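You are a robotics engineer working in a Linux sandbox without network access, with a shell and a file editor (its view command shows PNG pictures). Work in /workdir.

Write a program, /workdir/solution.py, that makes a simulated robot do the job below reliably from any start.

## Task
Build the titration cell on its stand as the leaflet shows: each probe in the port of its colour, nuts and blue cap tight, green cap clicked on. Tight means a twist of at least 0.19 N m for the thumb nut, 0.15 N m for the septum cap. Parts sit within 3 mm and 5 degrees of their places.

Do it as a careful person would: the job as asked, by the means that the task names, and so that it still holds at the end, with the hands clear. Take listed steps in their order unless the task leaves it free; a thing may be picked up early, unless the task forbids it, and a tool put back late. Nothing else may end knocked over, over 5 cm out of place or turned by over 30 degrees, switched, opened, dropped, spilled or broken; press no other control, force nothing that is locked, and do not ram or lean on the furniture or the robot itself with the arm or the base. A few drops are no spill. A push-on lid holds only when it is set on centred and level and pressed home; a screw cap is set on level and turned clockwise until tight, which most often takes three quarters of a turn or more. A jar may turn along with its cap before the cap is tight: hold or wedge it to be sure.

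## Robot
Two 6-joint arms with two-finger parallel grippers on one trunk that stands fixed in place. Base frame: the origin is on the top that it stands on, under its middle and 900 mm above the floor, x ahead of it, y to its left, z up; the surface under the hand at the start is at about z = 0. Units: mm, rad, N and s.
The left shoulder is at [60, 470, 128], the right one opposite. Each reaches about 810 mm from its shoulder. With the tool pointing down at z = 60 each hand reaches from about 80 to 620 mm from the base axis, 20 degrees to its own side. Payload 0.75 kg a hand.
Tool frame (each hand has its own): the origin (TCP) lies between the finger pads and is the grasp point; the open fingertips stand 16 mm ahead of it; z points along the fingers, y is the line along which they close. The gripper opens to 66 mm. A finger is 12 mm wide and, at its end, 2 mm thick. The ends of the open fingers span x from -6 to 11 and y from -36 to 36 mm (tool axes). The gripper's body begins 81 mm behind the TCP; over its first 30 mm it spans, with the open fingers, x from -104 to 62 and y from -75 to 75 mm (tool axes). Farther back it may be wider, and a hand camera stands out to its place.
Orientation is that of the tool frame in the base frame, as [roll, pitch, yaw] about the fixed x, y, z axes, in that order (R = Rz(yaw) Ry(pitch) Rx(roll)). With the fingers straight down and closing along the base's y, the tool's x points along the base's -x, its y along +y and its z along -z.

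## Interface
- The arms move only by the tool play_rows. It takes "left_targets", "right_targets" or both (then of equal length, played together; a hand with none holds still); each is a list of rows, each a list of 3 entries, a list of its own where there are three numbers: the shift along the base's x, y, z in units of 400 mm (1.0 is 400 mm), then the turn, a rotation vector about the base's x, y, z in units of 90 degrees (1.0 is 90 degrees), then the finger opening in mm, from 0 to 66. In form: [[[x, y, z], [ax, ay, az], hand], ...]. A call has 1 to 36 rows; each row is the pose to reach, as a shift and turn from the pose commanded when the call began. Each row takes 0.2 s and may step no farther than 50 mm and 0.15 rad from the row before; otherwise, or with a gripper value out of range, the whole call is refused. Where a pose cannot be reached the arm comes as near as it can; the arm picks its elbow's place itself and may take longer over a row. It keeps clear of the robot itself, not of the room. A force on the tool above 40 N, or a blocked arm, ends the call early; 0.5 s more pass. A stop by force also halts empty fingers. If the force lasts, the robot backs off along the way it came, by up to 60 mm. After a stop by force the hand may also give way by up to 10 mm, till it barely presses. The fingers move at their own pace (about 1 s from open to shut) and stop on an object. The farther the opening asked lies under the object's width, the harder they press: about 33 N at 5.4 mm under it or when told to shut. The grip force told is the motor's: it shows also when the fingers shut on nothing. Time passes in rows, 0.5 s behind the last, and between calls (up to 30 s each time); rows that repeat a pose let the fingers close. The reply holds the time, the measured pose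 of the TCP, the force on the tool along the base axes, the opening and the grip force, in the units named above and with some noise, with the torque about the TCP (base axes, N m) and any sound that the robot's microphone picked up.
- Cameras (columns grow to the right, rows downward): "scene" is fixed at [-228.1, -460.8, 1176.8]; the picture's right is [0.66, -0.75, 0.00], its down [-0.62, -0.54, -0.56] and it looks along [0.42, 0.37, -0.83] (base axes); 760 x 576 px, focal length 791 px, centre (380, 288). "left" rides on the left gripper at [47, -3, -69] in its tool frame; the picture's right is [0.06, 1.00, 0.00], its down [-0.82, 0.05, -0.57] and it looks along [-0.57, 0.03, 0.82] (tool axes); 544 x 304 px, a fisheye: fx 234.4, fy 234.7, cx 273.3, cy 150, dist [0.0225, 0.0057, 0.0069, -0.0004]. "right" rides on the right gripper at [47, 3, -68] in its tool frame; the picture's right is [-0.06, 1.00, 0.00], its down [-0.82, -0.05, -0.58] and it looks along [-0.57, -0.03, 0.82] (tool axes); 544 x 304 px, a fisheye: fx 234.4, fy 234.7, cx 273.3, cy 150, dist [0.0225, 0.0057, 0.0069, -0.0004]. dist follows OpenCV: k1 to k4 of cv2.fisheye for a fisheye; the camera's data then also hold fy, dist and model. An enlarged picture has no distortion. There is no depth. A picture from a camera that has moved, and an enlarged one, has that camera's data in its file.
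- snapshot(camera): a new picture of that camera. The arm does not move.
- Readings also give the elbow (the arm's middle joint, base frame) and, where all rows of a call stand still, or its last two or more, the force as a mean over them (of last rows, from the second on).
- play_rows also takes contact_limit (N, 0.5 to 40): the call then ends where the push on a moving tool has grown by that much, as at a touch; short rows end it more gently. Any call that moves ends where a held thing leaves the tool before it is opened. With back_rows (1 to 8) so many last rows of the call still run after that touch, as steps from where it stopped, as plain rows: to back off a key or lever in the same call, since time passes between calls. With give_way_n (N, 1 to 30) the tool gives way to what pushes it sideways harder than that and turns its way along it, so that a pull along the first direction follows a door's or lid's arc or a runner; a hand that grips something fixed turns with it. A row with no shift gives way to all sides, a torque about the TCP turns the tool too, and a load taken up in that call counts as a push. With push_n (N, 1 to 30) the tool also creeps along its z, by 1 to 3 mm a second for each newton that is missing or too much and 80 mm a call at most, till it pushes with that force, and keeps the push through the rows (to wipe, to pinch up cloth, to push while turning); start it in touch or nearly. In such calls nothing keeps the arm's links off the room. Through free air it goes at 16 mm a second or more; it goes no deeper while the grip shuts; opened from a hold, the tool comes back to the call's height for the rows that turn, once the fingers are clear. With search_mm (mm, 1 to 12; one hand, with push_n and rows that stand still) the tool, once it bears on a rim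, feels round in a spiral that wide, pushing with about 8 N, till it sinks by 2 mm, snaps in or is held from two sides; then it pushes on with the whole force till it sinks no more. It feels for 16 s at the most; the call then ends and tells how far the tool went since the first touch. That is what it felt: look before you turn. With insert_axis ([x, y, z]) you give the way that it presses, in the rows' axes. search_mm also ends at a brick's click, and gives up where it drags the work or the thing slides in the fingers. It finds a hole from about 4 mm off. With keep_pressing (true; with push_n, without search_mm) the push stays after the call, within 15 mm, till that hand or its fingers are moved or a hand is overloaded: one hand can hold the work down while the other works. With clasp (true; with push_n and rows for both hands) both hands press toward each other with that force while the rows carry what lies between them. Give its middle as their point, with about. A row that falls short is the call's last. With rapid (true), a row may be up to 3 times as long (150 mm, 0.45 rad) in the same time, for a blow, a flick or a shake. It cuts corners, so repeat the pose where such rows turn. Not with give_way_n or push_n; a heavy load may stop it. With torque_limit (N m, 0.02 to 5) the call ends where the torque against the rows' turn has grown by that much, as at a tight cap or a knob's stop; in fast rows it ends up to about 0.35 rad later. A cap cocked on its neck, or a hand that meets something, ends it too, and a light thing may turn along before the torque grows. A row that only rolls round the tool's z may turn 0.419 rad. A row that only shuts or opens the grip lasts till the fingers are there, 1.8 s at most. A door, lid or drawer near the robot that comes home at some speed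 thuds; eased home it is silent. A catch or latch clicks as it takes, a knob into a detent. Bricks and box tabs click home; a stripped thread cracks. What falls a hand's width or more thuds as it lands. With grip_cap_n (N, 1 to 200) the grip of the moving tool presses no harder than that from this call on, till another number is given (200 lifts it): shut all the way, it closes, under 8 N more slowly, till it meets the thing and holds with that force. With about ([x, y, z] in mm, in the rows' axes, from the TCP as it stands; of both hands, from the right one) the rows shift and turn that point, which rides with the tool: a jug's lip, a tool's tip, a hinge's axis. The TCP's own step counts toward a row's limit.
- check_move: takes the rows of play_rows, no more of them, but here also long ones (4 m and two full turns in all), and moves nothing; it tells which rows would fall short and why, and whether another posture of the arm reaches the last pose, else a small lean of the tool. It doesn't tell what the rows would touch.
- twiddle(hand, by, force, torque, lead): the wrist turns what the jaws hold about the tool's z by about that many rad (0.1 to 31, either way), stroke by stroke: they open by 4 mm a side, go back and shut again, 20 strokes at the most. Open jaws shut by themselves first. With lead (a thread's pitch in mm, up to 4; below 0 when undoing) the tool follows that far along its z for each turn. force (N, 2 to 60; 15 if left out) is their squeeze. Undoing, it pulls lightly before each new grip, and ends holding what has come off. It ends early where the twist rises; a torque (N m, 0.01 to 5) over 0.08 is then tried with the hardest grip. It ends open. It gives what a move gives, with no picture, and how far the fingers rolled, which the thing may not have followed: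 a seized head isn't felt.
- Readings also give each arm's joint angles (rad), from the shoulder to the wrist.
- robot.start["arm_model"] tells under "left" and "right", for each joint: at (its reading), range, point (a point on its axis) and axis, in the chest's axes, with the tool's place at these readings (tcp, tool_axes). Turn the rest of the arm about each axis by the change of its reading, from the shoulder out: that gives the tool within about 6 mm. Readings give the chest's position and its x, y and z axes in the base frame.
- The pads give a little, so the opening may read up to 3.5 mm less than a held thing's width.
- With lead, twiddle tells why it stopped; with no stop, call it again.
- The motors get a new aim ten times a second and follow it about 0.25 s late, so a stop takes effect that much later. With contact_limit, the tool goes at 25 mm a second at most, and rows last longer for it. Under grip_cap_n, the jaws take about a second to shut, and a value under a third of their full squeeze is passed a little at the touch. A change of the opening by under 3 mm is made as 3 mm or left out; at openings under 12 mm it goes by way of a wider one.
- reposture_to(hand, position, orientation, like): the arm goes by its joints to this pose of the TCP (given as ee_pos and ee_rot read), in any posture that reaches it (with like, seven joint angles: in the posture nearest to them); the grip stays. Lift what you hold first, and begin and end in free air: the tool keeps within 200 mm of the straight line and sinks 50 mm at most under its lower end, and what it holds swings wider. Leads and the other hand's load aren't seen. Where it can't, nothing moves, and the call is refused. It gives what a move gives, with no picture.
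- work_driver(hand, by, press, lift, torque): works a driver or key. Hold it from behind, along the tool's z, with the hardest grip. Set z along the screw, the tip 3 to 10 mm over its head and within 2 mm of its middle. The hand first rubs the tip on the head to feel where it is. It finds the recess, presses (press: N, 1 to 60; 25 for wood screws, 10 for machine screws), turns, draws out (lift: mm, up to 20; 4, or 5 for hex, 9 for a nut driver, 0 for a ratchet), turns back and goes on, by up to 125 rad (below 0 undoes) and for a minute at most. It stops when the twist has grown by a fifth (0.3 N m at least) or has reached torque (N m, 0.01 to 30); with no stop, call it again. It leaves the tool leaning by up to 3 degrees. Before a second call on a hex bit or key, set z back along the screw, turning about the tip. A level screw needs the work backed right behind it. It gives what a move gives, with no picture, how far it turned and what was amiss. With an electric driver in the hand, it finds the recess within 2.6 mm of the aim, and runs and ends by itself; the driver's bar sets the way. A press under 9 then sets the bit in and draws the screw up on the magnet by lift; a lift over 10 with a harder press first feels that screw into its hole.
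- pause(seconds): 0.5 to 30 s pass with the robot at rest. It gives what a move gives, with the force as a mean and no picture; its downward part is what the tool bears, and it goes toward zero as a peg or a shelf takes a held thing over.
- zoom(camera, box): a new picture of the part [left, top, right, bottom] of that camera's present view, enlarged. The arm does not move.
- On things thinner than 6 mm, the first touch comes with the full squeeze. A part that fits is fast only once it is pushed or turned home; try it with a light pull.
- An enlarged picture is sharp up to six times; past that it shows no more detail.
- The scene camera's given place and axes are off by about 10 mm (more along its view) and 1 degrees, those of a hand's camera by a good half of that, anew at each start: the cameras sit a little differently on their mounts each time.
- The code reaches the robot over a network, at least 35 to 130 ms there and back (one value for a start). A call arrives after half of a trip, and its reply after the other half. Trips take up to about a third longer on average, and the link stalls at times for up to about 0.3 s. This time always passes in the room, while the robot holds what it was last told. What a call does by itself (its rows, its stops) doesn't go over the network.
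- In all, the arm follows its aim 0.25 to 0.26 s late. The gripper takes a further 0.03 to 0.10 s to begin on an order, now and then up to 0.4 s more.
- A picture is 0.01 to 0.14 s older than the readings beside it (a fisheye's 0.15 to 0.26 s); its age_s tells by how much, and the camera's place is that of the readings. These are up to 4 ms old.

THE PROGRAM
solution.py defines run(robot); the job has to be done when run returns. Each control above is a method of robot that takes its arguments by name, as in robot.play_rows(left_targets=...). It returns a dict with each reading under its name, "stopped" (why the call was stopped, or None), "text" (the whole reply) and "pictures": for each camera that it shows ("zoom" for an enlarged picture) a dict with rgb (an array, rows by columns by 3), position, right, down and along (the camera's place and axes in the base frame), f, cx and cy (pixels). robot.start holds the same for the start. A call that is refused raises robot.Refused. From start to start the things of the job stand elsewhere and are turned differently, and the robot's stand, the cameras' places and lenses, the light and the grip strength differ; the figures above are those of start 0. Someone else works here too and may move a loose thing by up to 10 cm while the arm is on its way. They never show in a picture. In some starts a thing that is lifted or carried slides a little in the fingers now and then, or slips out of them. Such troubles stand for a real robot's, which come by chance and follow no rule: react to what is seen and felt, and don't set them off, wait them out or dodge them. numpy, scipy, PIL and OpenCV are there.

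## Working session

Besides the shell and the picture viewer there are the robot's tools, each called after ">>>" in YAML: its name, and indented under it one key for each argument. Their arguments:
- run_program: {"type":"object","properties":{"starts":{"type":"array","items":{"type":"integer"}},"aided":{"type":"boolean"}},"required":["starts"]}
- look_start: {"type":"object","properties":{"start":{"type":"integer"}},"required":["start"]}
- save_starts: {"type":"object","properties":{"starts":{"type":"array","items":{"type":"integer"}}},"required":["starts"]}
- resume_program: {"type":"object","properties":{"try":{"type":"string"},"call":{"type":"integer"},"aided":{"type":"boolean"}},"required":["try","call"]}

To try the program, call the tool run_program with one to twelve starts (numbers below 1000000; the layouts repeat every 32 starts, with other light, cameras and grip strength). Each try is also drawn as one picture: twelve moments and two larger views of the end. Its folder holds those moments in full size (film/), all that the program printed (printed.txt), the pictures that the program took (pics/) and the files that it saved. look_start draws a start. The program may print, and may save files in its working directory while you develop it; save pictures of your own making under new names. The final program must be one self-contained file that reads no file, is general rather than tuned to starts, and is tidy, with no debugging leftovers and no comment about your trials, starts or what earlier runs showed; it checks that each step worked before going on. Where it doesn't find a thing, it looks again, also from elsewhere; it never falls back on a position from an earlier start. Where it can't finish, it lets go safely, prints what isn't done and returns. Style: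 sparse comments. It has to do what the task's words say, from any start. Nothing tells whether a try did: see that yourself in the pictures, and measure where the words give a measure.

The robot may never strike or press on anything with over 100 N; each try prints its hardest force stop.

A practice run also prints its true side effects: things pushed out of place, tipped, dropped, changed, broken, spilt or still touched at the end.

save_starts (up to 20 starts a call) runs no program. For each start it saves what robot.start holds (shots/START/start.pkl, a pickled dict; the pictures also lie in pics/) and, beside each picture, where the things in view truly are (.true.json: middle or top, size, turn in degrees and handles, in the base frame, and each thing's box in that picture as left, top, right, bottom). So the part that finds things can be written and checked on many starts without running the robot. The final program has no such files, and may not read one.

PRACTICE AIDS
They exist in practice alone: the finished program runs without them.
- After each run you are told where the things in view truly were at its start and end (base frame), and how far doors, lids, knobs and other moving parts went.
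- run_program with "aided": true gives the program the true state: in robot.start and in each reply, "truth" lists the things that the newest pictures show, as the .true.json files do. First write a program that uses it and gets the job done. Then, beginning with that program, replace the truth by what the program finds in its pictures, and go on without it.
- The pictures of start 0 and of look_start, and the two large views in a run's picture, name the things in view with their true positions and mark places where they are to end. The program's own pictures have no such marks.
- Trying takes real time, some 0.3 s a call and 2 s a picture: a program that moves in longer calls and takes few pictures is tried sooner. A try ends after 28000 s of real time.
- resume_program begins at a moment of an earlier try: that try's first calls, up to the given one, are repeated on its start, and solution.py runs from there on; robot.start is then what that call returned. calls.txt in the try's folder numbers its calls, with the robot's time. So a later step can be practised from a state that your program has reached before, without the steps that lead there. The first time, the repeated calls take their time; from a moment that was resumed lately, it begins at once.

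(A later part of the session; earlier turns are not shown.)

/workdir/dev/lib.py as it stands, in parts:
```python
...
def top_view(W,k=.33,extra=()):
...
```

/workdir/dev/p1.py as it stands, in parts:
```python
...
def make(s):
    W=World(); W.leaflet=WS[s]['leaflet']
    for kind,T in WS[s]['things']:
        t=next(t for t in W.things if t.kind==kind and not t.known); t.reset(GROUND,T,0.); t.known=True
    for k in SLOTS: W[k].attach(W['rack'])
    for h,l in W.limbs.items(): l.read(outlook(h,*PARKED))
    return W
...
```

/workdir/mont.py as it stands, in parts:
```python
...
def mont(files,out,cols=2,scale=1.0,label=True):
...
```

```bash
cd /workdir; cat src/20_vision.py dev/log.py dev/build.py dev/sub.py dev/lg.sh
```

```text
# ---------------------------------------------------------------- pictures

def balance_of(rgb):
    """Gains that turn the table, the most common bright surface, grey."""
    pixels = cv2.blur(rgb, (5, 5))[::4, ::4].reshape(-1, 3).astype(float) + 1
    level = pixels.mean(1)
    pixels = pixels[(level > np.percentile(level, 55)) & (pixels.max(1) < 252)]
    return 1 / np.median(pixels / pixels.mean(1, keepdims=True), axis=0)


class Picture:
    def __init__(self, data, balance):
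        axes = np.array([data["right"], data["down"], data["along"]]).T
        self.stated = pose(data["position"], Rotation.from_matrix(axes).as_rotvec())
        self.f = data["f"]
        self.centre = np.array([data["cx"], data["cy"]]) - .5
        self.size = np.array(data["rgb"].shape[1::-1])
        image = data["rgb"].astype(np.float32) * balance.astype(np.float32)
        self.levels = [cv2.GaussianBlur(image, (0, 0), .6)]
        for _ in range(4):
            self.levels.append(cv2.pyrDown(self.levels[-1]))

    def pixel(self, points):
        return points[..., :2] / np.maximum(points[..., 2:], 1) * self.f + self.centre

    def inside(self, uv, border=3):
        return ((uv > border) & (uv < self.size - border)).all(-1)

    def sample(self, uv, level=0):
        grid = (uv.reshape(len(uv), -1, 2) / 2 ** level).astype(np.float32, copy=False)
        out = cv2.remap(self.levels[level], grid, None, cv2.INTER_LINEAR,
                        borderMode=cv2.BORDER_REPLICATE)
        return out.reshape(*uv.shape[:-1], 3)

    def project(self, T, points, normals):
        """Pixels, outward picture normals and pixels per mm of edge points."""
        points, normals = carry(T, points), (normals @ T[:3, :3].T)[:, :2]
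        length = np.maximum(norm(normals, axis=1), 1e-6)
        return self.pixel(points), normals / length[:, None], self.f / np.maximum(points[:, 2], 1) / length

    def support(self, uv, normals, colours, gap):
        """How clearly (-1 to 1) each edge shows at each of its places uv[edge, place]."""
        level = int(np.clip(np.log2(gap), 0, 4))
        across = (normals[:, None] * gap).astype(np.float32)
        inner, outer = self.sample(uv - across, level), self.sample(uv + across, level)
        step = ((inner - outer) @ colours[:, :, None].astype(np.float32))[..., 0]
        return np.clip(step / (2 * (inner[..., 1] + outer[..., 1]) + 40), -1, 1)

    def find_edges(self, uv, normals, colours, reach):
        """Offsets along the normals to the best edges, and their strengths."""
        offsets = np.arange(-reach - 2, reach + 2.1, .5)
        line = uv[:, None] + normals[:, None] * offsets[:, None]
        along = normals[:, None, ::-1] * (1, -1)
        profile = sum(self.sample(line + along * k) for k in (-1.2, 0, 1.2)) / 3
        step = ((profile[:, :-4] - profile[:, 4:]) @ colours[:, :, None])[..., 0]
        step /= 2 * profile.mean((1, 2))[:, None] + 20
        left, middle, right = step[:, :-2], step[:, 1:-1], step[:, 2:]
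        offsets = offsets[3:-3]
        strength = np.where((middle >= left) & (middle > right), middle, 0).clip(0)
        best = np.arange(len(uv)), (np.sqrt(strength) * np.exp(-.7 * (offsets / reach) ** 2)).argmax(1)
        bend = np.minimum(left - 2 * middle + right, -1e-9)[best]
        return offsets[best[1]] + np.clip(.25 * (left - right)[best] / bend, -.5, .5), strength[best]


def in_view(picture, T, points, blockers):
    """Which points of a thing at T (camera frame) show in the picture."""
    points = carry(T, points)
    seen = picture.inside(picture.pixel(points)) & (points[:, 2] > 15)
    length = dot(points, points)

    def passes(body, place, grow):
        middle = carry(place, body.middle)
        miss = points * np.clip(points @ middle / length, 0, 1)[:, None] - middle
        return seen & (dot(miss, miss) < (body.radius + grow) ** 2)

    for shape, place, grow in blockers:
        if seen.any() and passes(shape, place, grow).any():
            back = inv(place)
            for solid in shape.solids:
                near = passes(solid, place, grow)
                if near.any():
                    seen[near] = ~solid.hides(carry(back, points[near]), back[:3, 3], grow)
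    return seen


class Match:
    """Fit of a shape to a picture, from a guess T (camera frame) with covariance spread."""

    def __init__(self, picture, shape, T, spread, blockers):
        self.picture, self.shape, self.guess, self.blockers = picture, shape, T, blockers
        self.spread = spread + np.diag([1e-10] * 3 + [1e-6] * 3)
        self.prior = np.linalg.inv(self.spread)
        self.twist, self.info = np.zeros(6), np.zeros((6, 6))
        self.score = self.shown = self.count = self.surprise = 0
        if not self.gather():
            return
        reach = self.shift()
        for k in range(6):
            if k in (0, 3) and not self.gather():
                return
            self.refine(max(1.5, reach * .62 ** k))
        self.surprise = self.twist @ self.prior @ self.twist

    @property
    def T(self):
        return self.guess @ exp(self.twist)

    def gather(self):
        edges = self.shape.outline(inv(self.T)[:3, 3], 260)
        seen = in_view(self.picture, self.T, edges[0], self.blockers)
        self.points, self.normals, self.colours = (e[seen] for e in edges)
        self.count, self.shown = seen.sum(), seen.sum() / max(len(seen), 1)
        return self.count >= 12

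    def lay_out(self):
        uv, normals, scale = self.picture.project(self.T, self.points, self.normals)
        return uv, normals, scale, np.c_[cross(self.points, self.normals), self.normals] * scale[:, None]

    def shift(self):
        """Slides the outline over the picture, in several sizes or turns if these are in doubt.
        Returns how far its edges may still be off."""
        uv, normals, _, J = self.lay_out()
        slide = np.linalg.solve(normals.T @ normals + np.eye(2) * .01, normals.T @ J)
        root = np.linalg.cholesky(self.spread)
        _, doubts, modes = np.linalg.svd((J - normals @ slide) @ root / np.sqrt(len(J)), full_matrices=False)
        count = min(int(doubts[0] / 1.5), 4)
        mode = root @ modes[0] * (count > 0)
        doubts[0] /= 2 * count + 1
        reach, spread = np.clip(2.5 * norm(doubts), 2.5, 9), self.spread - np.outer(mode, mode) * .9
        cover = slide @ spread @ slide.T + np.eye(2) * .5
        span = np.minimum(3.5 * np.sqrt(np.diag(cover)), 110)
        if span.max() < 5 and not count:
            return max(reach, span.max())
        gap = np.clip(span.max() / 14, 1.3, min(4, np.ptp(uv, axis=0).max() / 7 + 1.3))
        gap = max(gap, doubts[0]) if count else gap
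        steps = [np.arange(-(s // gap), s // gap + 1) * gap for s in span]
        grid = np.stack(np.meshgrid(*steps), -1).reshape(-1, 2)
        i, weight, best = thin(len(uv), 70), np.linalg.inv(cover), -np.inf
        for k in np.arange(-count, count + 1) * 2.8 / (count + .5):
            uv, normals, _ = self.picture.project(self.guess @ exp(mode * k), self.points[i], self.normals[i])
            score = self.picture.support(uv[:, None] + grid, normals, self.colours[i], gap).mean(0)
            score -= .008 * (dot(grid @ weight, grid) + k * k)
            if score.max() > best:
                best, self.twist = score.max(), mode * k + spread @ slide.T @ weight @ grid[score.argmax()]
        return max(reach, 1.5 * gap)

    def refine(self, reach):
        uv, normals, scale, J = self.lay_out()
        offset, strength = self.picture.find_edges(uv, normals, self.colours, reach)
        noise = np.hypot(max(.25, reach / 6), .1 * scale)
        trust = np.clip(strength, 0, 1) * (strength > .3) / noise ** 2 * min(1, 24 / len(uv))
        # A seventh unknown takes up that edges show a little outside or inside their places.
        J = np.c_[J, np.hypot(.2, .08 * scale)]
        prior = np.eye(7)
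        prior[:6, :6] = self.prior
        step = np.zeros(7)
        for k in range(5):
            miss = offset - J @ step
            weight = trust / (1 + (miss / np.maximum(2 * noise, reach / (k + 1))) ** 2) ** 2
            H = J.T @ (J * weight[:, None])
            step = np.linalg.solve(H + prior, J.T @ (weight * offset) - prior[:, :6] @ self.twist)
        self.twist = self.twist + step[:6]
        self.info = H[:6, :6] - np.outer(H[6, :6], H[6, :6]) / (H[6, 6] + 1)
        self.miss = (offset - J @ step) / scale
        self.fits = np.clip(strength / .7, 0, 1) * (abs(offset - J @ step) < np.maximum(.8, .4 * scale))
        self.score = self.fits.mean()


# ---- development logging
import os, pickle, time, re, traceback
np.set_printoptions(suppress=True, precision=2, linewidth=200)
NAMES={'cell stirrer stand':'stand','centring ring':'centring ring','glass titration cell':'glass','stirring cross':'cross','seal ring':'seal ring','cell head':'head','rubber septum':'septum','drying tube':'drying tube','platinum electrode':'electrode','dosing tip':'dosing tip','drain tube':'drain tube','thumb nut':'nut','septum cap':'blue cap','vent cap':'green cap','probe holder':'rack'}
class D: n=0; truth=[]; f=None; job=None; stop_after=None; resume=None; pic=0; rgb=None; ms=[]; t0=time.time(); calls=[]; focus=None; brief=[]
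def note(*a):
    if D.f is None: D.f=open('log.txt','w')
    print('%3d'%D.n,*[('%.2f'%x if isinstance(x,float) else x) for x in a],file=D.f,flush=True)
def tru(th):
    c=[u for u in D.truth if NAMES[u['name']]==th.kind]
    if not c: return ''
    u=min(c,key=lambda u:norm(np.array(u['centre'])-th.middle))
    return 'true %s tilt%d z%s est-true %s'%(np.array(u['centre']),u['tilt'],u['foot_top_z'],(th.middle-u['centre']).round(1))
class Proxy:
    def __init__(s,r): s.r=r; s.start=r.start; s.Refused=r.Refused; D.truth=r.start.get('truth',[])
    def __getattr__(s,name):
        def f(**k):
            D.n+=1; rep=getattr(s.r,name)(**k)
            if rep.get('truth'):
                new=rep['truth']; names={u['name'] for u in new}; D.truth=new+[u for u in D.truth if u['name'] not in names]
            if name in('zoom','snapshot'):
                D.rgb=next(iter(rep['pictures'].values()))['rgb']; D.box=k.get('box')
            else:
                side=k.get('hand') or ('left' if 'left_targets' in k else 'right'); rows=k.get(side+'_targets',[])
                extra=[l for l in rep['text'].split('\n') if not re.match(r'(t|left_.*|right_.*|chest.*|stopped):|\w+ joints allow',l)]
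                note('   .',name[:4],side[0],len(rows),'t%.0f'%rep['t'],'p',np.array(rep[side+'_ee_pos']),'F',np.array(rep[side+'_ft_force']),'Mz',rep[side+'_moment'][2],'q%.2f'%rep[side+'_joint angles'][6],'w',rep[side+'_width'],rep[side+'_grasp_force'],rep['stopped'] or '',' | '.join(extra)[:400])
            D.calls.append((name,k,{a:b for a,b in rep.items() if a!='pictures'}))
            return rep
        return f
def wrap_(cls,name,before=None,after=None):
    old=getattr(cls,name)
    def new(self,*a,**k):
        if before: before(self,*a,**k)
        r=old(self,*a,**k)
        if after: after(self,r,*a,**k)
        return r
    setattr(cls,name,new)
def _tracked(W,ms):
    img=np.ascontiguousarray(D.rgb[...,::-1])
    for m in list(ms.values())+D.ms:
        if m.count<12 or not hasattr(m,'fits') or len(m.fits)!=len(m.points): continue
        for u,f in zip(m.picture.project(m.T,m.points,m.normals)[0],m.fits):
            if (abs(u)<5000).all(): cv2.circle(img,tuple(int(x) for x in np.round(u*16)),10,(0,255,0) if f>.5 else (255,0,255),-1,cv2.LINE_AA,4)
    os.makedirs('ov',exist_ok=True); cv2.putText(img,str(D.n),(3,14),0,.5,(0,0,255),2); cv2.imwrite('ov/%03d.jpg'%D.n,img)
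    note('   #',W.source[0],'f%d'%W.picture.f,*['fing%d/%d'%(m.score*100,m.surprise) for m in D.ms],*['%s%d/%d%s'%(t.kind[:4],m.score*100,m.surprise,'' if m.seen else '!(%d)'%(m.shown*100)) for t,m in ms.items() if m.count>=12]); D.ms=[]
    th=D.focus
    if th is not None and th.known:
        s=tru(th)
        if isinstance(th.parent,Frame) and not isinstance(th.parent,Thing) and D.grip is not None: s+=' inhand %s'%(log(D.grip@th.local)*[57,57,57,1,1,1]).round(1)
        note('     ',th.kind,s, '| stand',tru(W['stand'])[-18:])
wrap_(World,'track_all',after=_tracked)
wrap_(World,'see_fingers',after=lambda W,m:D.ms.append(m))
wrap_(World,'discover',after=lambda W,r,th,*a,**k: r and note('found',th.kind,th.middle,tru(th)))
def _pick(J,arm,th,grip,hold,col): D.focus,D.grip=th,grip; note('PICK',th.kind,arm.side,'tilt %d'%(angle_between(grip[:3,2],-EZ)/DEG),th.middle,'cpu %.0f'%time.process_time())
wrap_(Hands,'approach',before=_pick)
wrap_(Hands,'place',before=lambda J,arm,seat:note('PLACE',arm.held.kind,seat.T[:3,3]))
wrap_(Hands,'turn',before=lambda J,th,thread,*a:note('TURN',th.kind,*a))
wrap_(Lookout,'find',before=lambda J,th:note('FIND',th.kind))
def _fit(J,kind,seat):
    note('STEP',kind,'real %.0f cpu %.0f'%(time.time()-D.t0,time.process_time()))
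    _save(J)
    if D.stop_after is not None and len(J.todo)<=D.stop_after: raise Trouble('dev stop')
def _save(J):
    pickle.dump(D.calls,open('calls.pkl','wb'))
    keep=J.robot,J.lenses,J.world.picture; J.robot=J.world.picture=None; J.lenses={k:{a:v[a] for a in('f','cx','cy')} for k,v in J.lenses.items()}
    for a in J.arms.values(): a.robot=None
    for t in J.world.things: t.shape=None
    import sys,io
    class P(pickle.Pickler):
        def persistent_id(s,o):
            if o is GROUND: return 'GROUND'
            if isinstance(o,type) and globals().get(o.__name__) is o: return o.__name__
    with open('ck_%03d.pkl'%D.n,'wb') as f: P(f).dump(J)
    for t in J.world.things: t.shape=SHAPES[t.kind]
    J.robot,J.lenses,J.world.picture=keep
    for a in J.arms.values(): a.robot=J.robot
wrap_(Job,'fit',before=_fit)
_oldfit=Job.fit
def _skipfit(J,kind,seat):
    try: _oldfit(J,kind,seat)
    except Trouble as t:
        note('SKIPPED',kind,t)
        if not getattr(D,'skip',0) or any(a.held for a in J.arms.values()) or 'dev stop' in str(t): raise
Job.fit=_skipfit
def load_job(path,robot):
    class U(pickle.Unpickler):
        def persistent_load(s,i): return globals()[i]
    J=U(open(path,'rb')).load(); J.robot=robot; J.world.source=None
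    for a in J.arms.values(): a.robot=robot
    for t in J.world.things: t.shape=SHAPES[t.kind]
    new=seats(J.world); J.todo=[next(n for n in new if n[0]==k and norm(n[1].local[:2,3]-s.local[:2,3])<1) for k,s in J.todo]
    return J
_run=run
def run(robot):
    robot=Proxy(robot)
    try:
        if D.resume:
            D.n=int(D.resume[-7:-4]); J=load_job(D.resume,robot)
            try: J.work()
            except Trouble as t: print('Not done:',t)
        else: _run(robot)
    except Exception: note(traceback.format_exc()); print(traceback.format_exc()[-600:])
    print('calls',D.n,'cpu %.0f real %.0f'%(time.process_time(),time.time()-D.t0),*D.brief)
    pickle.dump(D.calls,open('calls.pkl','wb'))
"""usage: build.py [extra dev files or python statements...]   (none: the clean program)"""
import sys,glob
parts=[open(f).read().strip('\n') for f in sorted(glob.glob('/workdir/src/[0-9]*.py'))]+[open('/workdir/dev/'+f).read() if f.endswith('.py') else f for f in sys.argv[1:]]
open('/workdir/solution.py','w').write('\n\n\n'.join(parts)+'\n')
def sub(f,a,b):
    f='/workdir/'+f; s=open(f).read(); assert s.count(a)==1,(f,a[:60],s.count(a)); open(f,'w').write(s.replace(a,b))
#!/bin/bash
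# usage: lg.sh RUN FROM TO [width]
awk -v a=$2 -v b=$3 '$1+0>=a && $1+0<=b && $1 ~ /^[0-9]+$/' /workdir/runs/$1/log.txt | sed -e 's/left joints allow.*//; s/right joints allow.*//; s/  */ /g; s/\[ /[/g; s/ \]/]/g' | cut -c1-${4:-210}
```

```bash
cd /workdir; python dev/build.py; cat dev/p1.py dev/p2.py dev/p3.py dev/worlds.py; ls runs; ls
```

```text
from lib import *
WS=pickle.load(open('worlds.pkl','rb'))
def make(s):
    W=World(); W.leaflet=WS[s]['leaflet']
    for kind,T in WS[s]['things']:
        t=next(t for t in W.things if t.kind==kind and not t.known); t.reset(GROUND,T,0.); t.known=True
    for k in SLOTS: W[k].attach(W['rack'])
    for h,l in W.limbs.items(): l.read(outlook(h,*PARKED))
    return W
def dry(W,routes=False,ims=[],hitch=200):
    txt=[]; done=set()
    def do(th,seat,plan):
        if routes:
            side,grip=plan.side,plan.grip; hold=seat.hold or HOLDS[th.kind]; R=Room(W,side); R2=Room(W,side,{th:None})
            hi=R2.stance([th.T@grip],hold.opening,hold.lift)[2]
            to=room_for(W,side,th,seat).stance([seat.T@t@grip for t in turns(th.shape)],hold.width+8,seat.column)[2]
            try:
                a=R.route(outlook(side,*PARKED),hi,hold.opening)
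                b=R2.route(hi,to,hold.width,with_margin(carry(inv(grip),th.shape.surface(8))))
            except Trouble: txt[-1]+='/NOWAY'
        th.reset(seat.parent,seat.local@pose(-EZ*seat.drop),0.)
    S=seats(W); stand=W['stand']
    def arrange(upright):
        for k in range(4):
            try: d=plan_drag(W,[W[k] for k in SLOTS],upright)
            except Trouble: txt.append('NODRAG!!!'); ims.append(top_view(W,.3)); return
            if not d: return
            avoid=[(stand.shape,T) for T in d.swept]
            if not k: ims.append(top_view(W,.3,avoid[:2]))
            for th in d.blocking:
                try: stop,plan=plan_relay(W,th,None,avoid,{stand:d.swept[0]}); txt.append('[%s:%s%d'%(th.kind[:4],plan.side[0],plan.tilt)); do(th,stop,plan)
                except Trouble: txt.append('[%s!!!'%th.kind)
            p=plan_pull(W,d.rod,d.shift,d.swept[:2],{})
            txt.append('DRAG%s%s'%(d.shift[:2].astype(int),'%s%d'%(p.side[0],p.tilt) if p else '!!!'))
            stand.reset(GROUND,trail(stand.T,d.rod,d.shift,hitch),0.)
    arrange(True)
    while S:
        kind,seat=S[0]
        if kind in SLOTS:
            waiting={W[k]:s for k,s in S if k in SLOTS}
            if len(waiting)==4: arrange(False)
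            kind=plan_order(W,waiting)[0].kind; seat=dict(S)[kind]
        S.remove((kind,seat))
        c=[t for t in W.things if t.kind==kind and t.known and t not in done]
        if not c: continue
        th=min(c,key=lambda t:norm(t.middle-seat.T[:3,3])); done.add(th)
        plan=plan_transfer(W,th,th.T,seat)
        if not plan and kind not in SLOTS:
            try: r=plan_relay(W,th,seat); txt.append('(%s%d'%(r[1].side[0],r[1].tilt)); do(th,*r); plan=plan_transfer(W,th,th.T,seat)
            except Trouble: pass
        if plan: txt.append('%s:%s%d'%(kind[:4],plan.side[0],plan.tilt)); do(th,seat,plan)
        else: txt.append(kind[:4].upper()+'!!!'); th.reset(seat.parent,seat.local,0.)
        if seat.thread:
            try: txt[-1]+='@'+plan_turn(W,th).side[0]
            except Trouble: txt[-1]+='@!!!'
    return ' '.join(txt)
if __name__=='__main__':
    ims=[]
    for s in (list(map(int,sys.argv[1:])) or range(20)):
        t0=time.time(); W=make(s); print(s,[round(norm((W['stand'].T[:3,3]-shoulder(h))[:2])) for h in SIDES],dry(W,True,ims),'%.1fs'%(time.time()-t0),flush=True)
    if ims: mont(ims,'../tmp/a%s.png'%sys.argv[1],4)
from p1 import *
cases=[(2,'cross'),(4,'cross'),(4,'blue cap'),(14,'cross'),(18,'cross'),(16,'cross'),(3,'septum'),(5,'nut'),(7,'nut'),(19,'cross'),(19,'green cap')]
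ims=[]
for s,kind in cases:
    W=make(s)
    for th in [t for t in W.things if t.kind==kind]:
        hold=HOLDS[kind]; res=[]
        for side in SIDES:
            R=Room(W,side,{th:None}); ok=[]; kin=[]
            for tilt in hold.tilts:
                G=[th.T@g for g in hold.grips(tilt,90 if kind=='cross' else 15)[0]]
                if any(all(R.limb.allows(solve_joints(side,backed(T,h,False))) for h in (0,70)) for T in G): kin.append(tilt)
                if R.stance(G,hold.opening,hold.lift): ok.append(tilt)
            d=th.middle-shoulder(side)
            res.append('%s r%.0f b%.0f kin%s ok%s'%(side[0],np.hypot(*d[:2]),np.degrees(np.arctan2(d[1],d[0])),kin,ok))
        print(s,kind,th.middle.round(),*res)
for s in (2,3,4,5,7,14,16,18,19):
    W=make(s); im=top_view(W,.42)[60:420,60:570].copy(); cv2.putText(im,str(s),(5,20),0,.7,(0,0,0),2); ims.append(im)
mont(ims,'../tmp/a.png',3)
from p1 import *
import itertools
cases=[(2,'cross'),(4,'cross'),(14,'cross'),(18,'cross'),(3,'septum'),(5,'nut'),(7,'nut'),(19,'cross'),(19,'green cap')]
def grip(hold,tilt,yaw,lean=0,back=0):
    t=tilt*DEG; h=hold.tips+8*np.cos(t)+max((9.5-hold.pad)*np.sin(t),-(hold.pad+2.5)*np.sin(t))+abs(np.sin(lean*DEG))*(hold.opening/2)
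    return rot(EZ*yaw*DEG)@pose((-back,0,h))@rot(EX*lean*DEG)@rot(-EY*t)@DOWN@pose((-hold.pad,0,8-TIP))
def raw_gap(R,q,opening):
    fr=chain(R.side,q); cl=[(fr[-1],p) for p in hand_points(round(opening))]+[(fr[2],R.FOREARM_POINTS)]
    return min(R.gap(carry(T,p[:,:3]),p[:,3]*.4,12) for T,p in cl)
for s,kind in cases:
    W=make(s)
    for th in [t for t in W.things if t.kind==kind]:
        hold=Hold(HOLDS[kind].width,HOLDS[kind].tips,pad=HOLDS[kind].pad,spare=10); res={}
        for side in SIDES:
            R=Room(W,side,{th:None})
            yaws=[a+b for a in range(0,360,90) for b in (-12,0,12)] if kind=='cross' else range(0,360,10)
            for tilt,yaw,lean in itertools.product(range(-48,55,6),yaws,(0,-15,15)):
                T=th.T@grip(hold,tilt,yaw,lean); q=solve_joints(side,T)
                if not R.limb.allows(q) or abs(q[4])<.2: continue
                g0=raw_gap(R,q,hold.opening)
                if g0<-12: continue
                for mode,col,slant in (('up',50,False),('slant',50,True)):
                    qs=[solve_joints(side,backed(T,col*k,slant)) for k in (.5,1)]
                    if not all(map(R.limb.allows,qs)): continue
                    g=min([g0]+[raw_gap(R,x,hold.opening) for x in qs])
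                    key=(mode,'neg' if tilt<0 else 'pos','lean' if lean else 'flat')
                    if g>res.get(key,(-99,))[0]: res[key]=(round(g),side[0],tilt,yaw,lean)
        print(s,kind,th.middle.round())
        for k in sorted(res): print('     ',k,res[k])
"""True worlds of starts 0..19 -> worlds.pkl"""
from cl import *
from d4pose import rack_pose
out={}
for s in range(20):
    D=pickle.load(open(f'../shots/{s}/start.pkl','rb')); T={}
    for f in glob.glob(f'../shots/{s}/pics/*.true.json'):
        for u in json.load(open(f))['things']: T[(u['name'],tuple(u['centre']))]=u
    truth=list(T.values())
    try: truth=pickle.load(open(f'../runs/008_start{s}/log.pkl','rb'))['start']['truth']
    except Exception: pass
    W=World(); W.take_in('scene',D['pictures']['scene']); W.find_leaflet()
    c=[c for c in C if c['s']==s and c['tag']=='full']
    if c: W=world_of(c[0])[0]; W.leaflet=None; W.find_leaflet()
    if W.leaflet_score<.54 or abs(W.leaflet[1,3])>400: W.leaflet=pose([580,80,0],-EZ*np.pi/2)
    things=[(NAMES[u['name']],true_pose(u)) for u in truth]; R=rack_pose(truth)
    if R is not None and 'rack' not in dict(things): things.append(('rack',R))
    out[s]=dict(things=things,leaflet=W.leaflet); print(s,len(things),set(SHAPES)-set(dict(things)),round(W.leaflet_score,2),W.leaflet[:2,3])
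pickle.dump(out,open('worlds.pkl','wb'))
002_start0
003_start2
004_start2
005_start1
005_start10
005_start6
005_start7
006_start14
006_start18
006_start5
006_start6
007_start10
007_start9
008_start0
008_start1
008_start10
008_start12
008_start15
008_start16
008_start17
008_start2
008_start3
008_start4
008_start7
008_start8
009_start1
009_start18
009_start8
009_start9
010_start1
010_start8
010_start9
011_start1
011_start12
011_start8
012_start1
012_start12
012_start3
012_start8
013_start8
014_start8
015_start8
016_start10
016_start12
016_start16
016_start8
017_start10
dev
mont.py
pics
runs
shots
solution.py
src
start0
tmp
```

```bash
cd /workdir/dev; cat lib.py; cat ../mont.py; cat > p4.py <<'E'
from p1 import *
ims=[]
for s in range(20):
    W=make(s); im=top_view(W,.36)[40:380,40:500].copy(); cv2.putText(im,str(s),(5,20),0,.7,(0,0,0),2); ims.append(im)
mont(ims[:12],'../tmp/a.png',4); mont(ims[12:],'../tmp/b.png',4)
E
python p4.py
```

```text
import glob,pickle,sys,json,time,os
sys.path.insert(0,'/workdir')
from mont import mont
for _f in sorted(glob.glob('/workdir/src/[0-8]*.py')): exec(compile(open(_f).read(),_f,'exec'))
np.set_printoptions(suppress=True, precision=2, linewidth=170)
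NAMES={'cell stirrer stand':'stand','centring ring':'centring ring','glass titration cell':'glass','stirring cross':'cross','seal ring':'seal ring','cell head':'head','rubber septum':'septum','drying tube':'drying tube','platinum electrode':'electrode','dosing tip':'dosing tip','drain tube':'drain tube','thumb nut':'nut','septum cap':'blue cap','vent cap':'green cap','probe holder':'rack'}
def true_pose(t):
    T=pose([*t['centre'][:2],t['centre'][2]-t['size'][2]/2 if t['tilt'] else t['foot_top_z'][0]],EZ*t['yaw']*DEG)
    if t['name']=='cell head': T=T@pose([0,-11.5,0])
    return T
def dec(rec):
    d=dict(rec); d['rgb']=cv2.imdecode(rec['png'],1)[...,::-1].copy(); return d
def overlay(rgb,ms,k=1,crop=None,size=360):
    img=np.ascontiguousarray(rgb[...,::-1]); o=np.zeros(2)
    if crop is not None:
        uv=crop.picture.project(crop.T,crop.points,crop.normals)[0]; c=(uv.min(0)+uv.max(0))/2; h=np.ptp(uv,axis=0).max()*.62+4
        k=size/2/h; o=c-h
        img=cv2.warpAffine(img,np.array([[k,0,-k*o[0]],[0,k,-k*o[1]]]),(size,size),flags=cv2.INTER_CUBIC)
    elif k!=1: img=cv2.warpAffine(img,np.array([[k,0,0],[0,k,0.]]),(int(img.shape[1]*k),int(img.shape[0]*k)),flags=cv2.INTER_CUBIC)
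    for m in ms:
        if m.count<12 or not hasattr(m,'fits') or len(m.fits)!=len(m.points): continue
        uv=m.picture.project(m.T,m.points,m.normals)[0]
        for u,f in zip((uv-o)*k,m.fits):
            if (abs(u)<5000).all(): cv2.circle(img,tuple(int(x) for x in np.round(u*16)),12,(0,255,0) if f>.5 else (255,0,255),-1,cv2.LINE_AA,4)
    return img
def myq(h,q): return np.array(q)[[0,1,3,4,5,6]]*SIGNS[h]
def rec_q(r):
    T=np.eye(4); T[:3,:3]=r['R']; T[:3,3]=r['p']; return follow(r['hand'],myq(r['hand'],r['q']),T)
def wire(img,W,shape,T,col=(0,255,255),k=1):
    back=inv(W.camera.T)@T
    for s in shape.solids:
        P=carry(back,s.corners)
        if P[:,2].min()<5: continue
        h=cv2.convexHull((W.picture.pixel(P)*k*16).clip(-1e6,1e6).astype(np.int32)); cv2.polylines(img,[h],True,col,1,cv2.LINE_AA,4)
    return img
def draw_world(W,rgb,ms=(),k=1):
    img=overlay(rgb,ms,k)
    for sh,T in W.fixtures(): wire(img,W,sh,T,k=k)
    for l in W.limbs.values():
        if l.side==W.source: continue
        for sh,T in l.bodies()+[(finger_shapes(round(l.width)),l.tool.T)]: wire(img,W,sh,T,(255,200,0),k=k)
    return img
def errors(W,truth):
    out={}
    for t in W.things:
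        c=[true_pose(u) for u in truth if NAMES[u['name']]==t.kind]
        if not c: continue
        if not t.known: out.setdefault(t.kind,[]).append(None); continue
        T=min(c,key=lambda T:norm(T[:3,3]-t.T[:3,3])); y=0
        if t.shape.turn: y=((yaw_of(t.T)-yaw_of(T)+t.shape.turn/2)%t.shape.turn-t.shape.turn/2)/DEG
        out.setdefault(t.kind,[]).append(np.r_[t.T[:3,3]-T[:3,3],y])
    return out
def top_view(W,k=.33,extra=()):
    img=np.full((int(1000*k),int(1500*k),3),235,np.uint8)
    px=lambda P:np.c_[(750-P[:,1])*k,(900-P[:,0])*k]
    for sh,T in W.fixtures()+[(t.shape,t.T) for t in sorted(W.things,key=lambda t:-t.shape.radius) if t.known]+list(extra):
        for s in (sh.solids[:1] if sh is MAST else sh.solids):
            c=(120,120,120) if s.colour is None else tuple(float(v) for v in np.clip(130+unit(s.colour)[::-1]*130,0,255))
            cv2.polylines(img,[cv2.convexHull((px(carry(T,s.corners))*16).astype(np.int32))],True,c,1,cv2.LINE_AA,4)
    for h in SIDES:
        for r in (480,600): cv2.circle(img,tuple(int(v) for v in px(shoulder(h)[None])[0]),int(r*k),(200,170,170),1,cv2.LINE_AA)
    return img
import sys, cv2, numpy as np
def mont(files,out,cols=2,scale=1.0,label=True):
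    ims=[cv2.imread(f) if isinstance(f,str) else f for f in files]
    if scale!=1: ims=[cv2.resize(i,None,fx=scale,fy=scale,interpolation=cv2.INTER_AREA if scale<1 else cv2.INTER_CUBIC) for i in ims]
    h=max(i.shape[0] for i in ims); w=max(i.shape[1] for i in ims)
    rows=(len(ims)+cols-1)//cols
    M=np.zeros((rows*h,cols*w,3),np.uint8)
    for k,i in enumerate(ims):
        i=i.copy()
        if label and isinstance(files[k],str): cv2.putText(i,files[k].split('/')[-1][:-4],(3,12),0,0.45,(0,255,255),1)
        M[k//cols*h:k//cols*h+i.shape[0],k%cols*w:k%cols*w+i.shape[1]]=i
    cv2.imwrite(out,M)
if __name__=='__main__':
    mont(sys.argv[4:],sys.argv[1],int(sys.argv[2]),float(sys.argv[3]))
```

View /workdir/tmp/a.png

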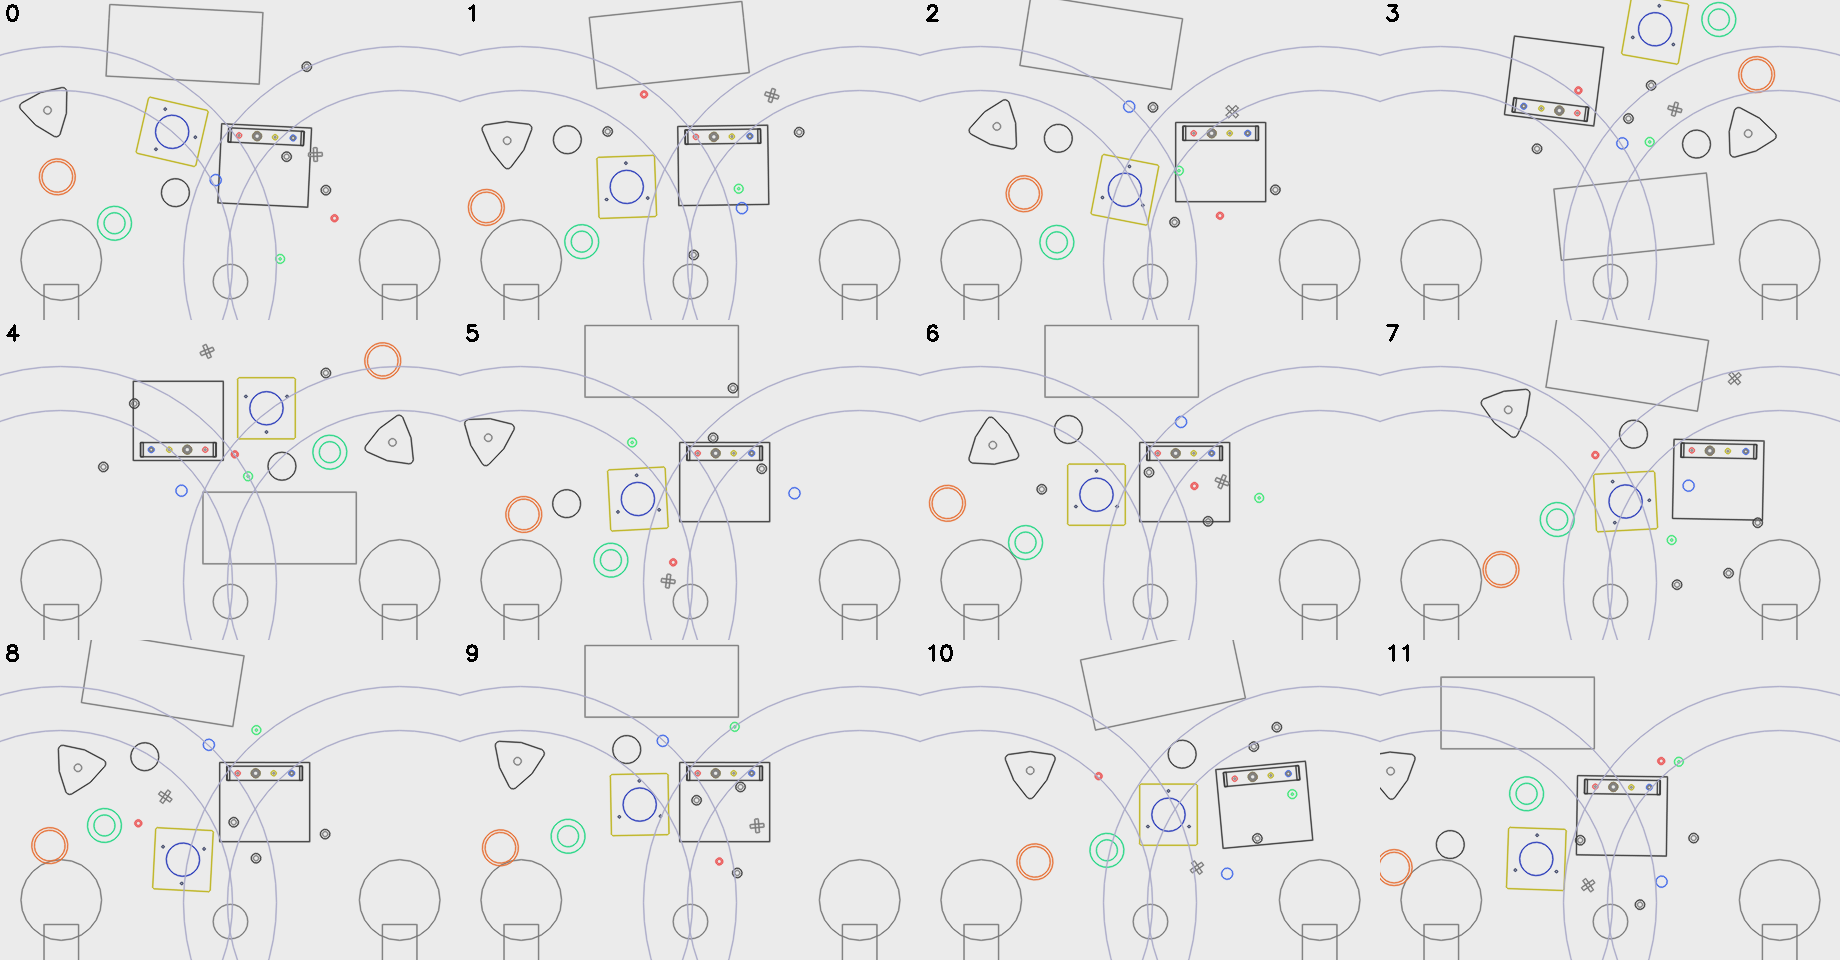

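View /workdir/tmp/b.png

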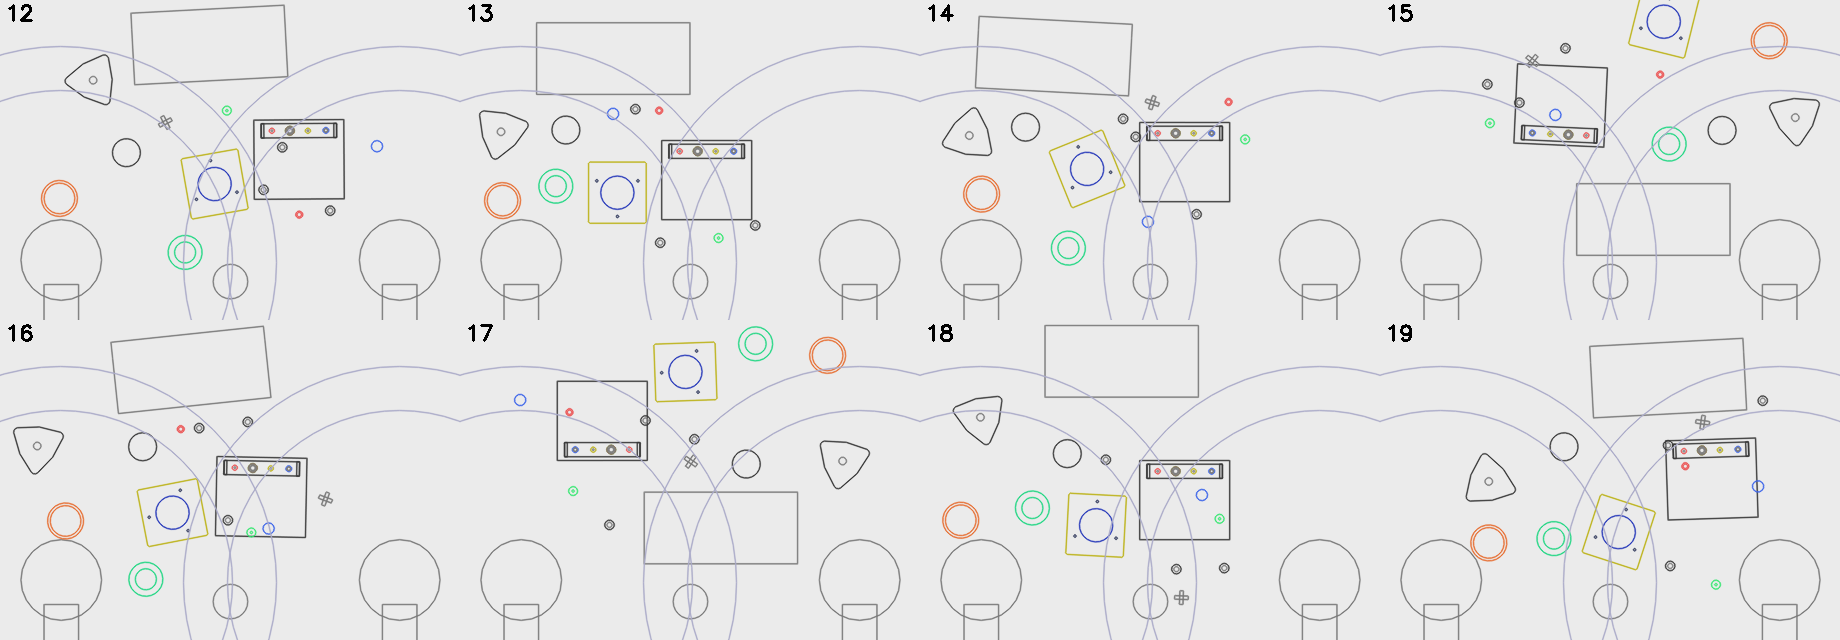

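```bash
cd /workdir; cat dev/e8.py; grep -v '^ *[0-9]* *\(\.\|#\)' runs/017_start10/log.txt | cut -c1-220 | head -60
```

```text
def work(J):
    W=J.world; stand=W['stand']; cr=W['cross']; arm=J.arms['right']; glass=W['glass']
    # depth probing
    def tool(x,z,yaw,tilt=0): return stand.T@rot(EZ*yaw*DEG)@pose((x,0,z))@rot(-EY*tilt*DEG)@DOWN@pose((0,0,-TIP))
    best=None
    for yaw in (90,210,330):
        q=solve_joints('right',tool(0,170,yaw))
        if arm.limb.allows(q) and (best is None or abs(q[5])<abs(best[1][5])): best=yaw,q
    yaw,q=best
    J.travel(arm,q,14); J.look_at('right',box_of(stand))
    for w,x,tilt in ((0,0,0),(14,0,0),(22,0,0),(30,0,0),(44,0,0),(14,-12,0),(14,12,0),(14,12,9),(14,-12,-9)):
        arm.set_opening(w)
        arm.steer(np.eye(4),tool(x,100,yaw,tilt),any_yaw=False,step=16); J.look_at('right',box_of(stand))
        J.settle(arm,np.eye(4),tool(x,85,yaw,tilt),.8,False)
        try: arm.steer(np.eye(4),tool(x,43,yaw,tilt),any_yaw=False,step=4,touch=True,contact_limit=7)
        except Stopped: pass
        tip=carry(inv(stand.T)@arm.limb.tool.T,[0,0,TIP]); note('DEPTH',w,x,tilt,carry(rot(-EZ*yaw*DEG),tip),arm.reply['stopped'] and 'stopped')
        J.look_at('scene',box_of(stand,grow=10))
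        arm.steer(np.eye(4),tool(x,100,yaw,tilt),any_yaw=False,step=10)
    arm.steer(np.eye(4),tool(0,170,yaw),any_yaw=False,step=16)
    # drop tests on the table
    diag=Hold(24,3,pad=3.5,spare=14); diag7=Hold(24,7,pad=3.5,spare=14); full=HOLDS['cross']; one=Hold(10,3.5,back=12.5,pad=3.5,spare=12)
    for name,hold,off in (('diag',diag,45),('diag7',diag7,45),('full',full,0),('one',one,0)):
        for h in (8,20,20) if name!='full' else (20,35,35):
            try:
                G=[rot(EZ*off*DEG)@g for g in hold.grips(0,90)[0]]
                st=Room(W,'right',{cr:None}).stance([cr.T@g for g in G],hold.opening,45)
                J.approach(arm,cr,G[st.index],hold,45)
                arm.set_opening(0); note('WIDTH',name,arm.limb.width)
                cr.attach(arm.limb.tool); cr.loosen(spread(3,4,1.5,1.5)); arm.held,arm.held_width=cr,arm.limb.width
                arm.shift(EZ*h); J.look_at('right',box_of(cr,grow=20)); J.look_at('right',box_of(cr,grow=20))
                before=cr.T; tb=[u for u in D.truth if u['name']=='stirring cross'][0]
                arm.held=None; cr.attach(GROUND); arm.set_opening(arm.limb.width+6)
                cr.reset(GROUND,pose((*before[:2,3],0),EZ*yaw_of(before)),spread(.3,8,3,1))
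                arm.withdraw(); J.sight(arm,cr); ta=[u for u in D.truth if u['name']=='stirring cross'][0]
                note('DROP',name,h,'z %.1f'%before[2,3],'moved',(cr.T-before)[:2,3],'true',np.array(ta['centre'])-tb['centre'],'tilt',tb['tilt'],ta['tilt'],'yaw',ta['yaw']-tb['yaw'])
            except Trouble as t:
                note('trouble',t); arm.held=None; cr.attach(GROUND)
                if not cr.known: J.find(cr)
Job.work=work
135 DEPTH 0 0 0 [ 0.31  0.18 43.04] None
142 DEPTH 14 0 0 [-0.11 -0.21 42.97] None
149 DEPTH 22 0 0 [-0.07 -0.56 55.09] stopped
156 DEPTH 30 0 0 [ 1.41  1.6  64.85] stopped
165 DEPTH 44 0 0 [-0.32 -0.19 77.71] stopped
175 DEPTH 14 -12 0 [-10.42  -0.6   45.02] None
182 DEPTH 14 12 0 [11.61 -0.2  42.89] None
189 DEPTH 14 12 9 [11.4  -0.59 42.81] None
196 DEPTH 14 -12 -9 [-12.11  -0.31  43.18] None
199 Traceback (most recent call last):
  File "solution.py", line 2131, in run
    try: J.work()
         ~~~~~~^^
  File "solution.py", line 2167, in work
    J.approach(arm,cr,G[st.index],hold,45)
                        ^^^^^^^^
AttributeError: 'NoneType' object has no attribute 'index'
```

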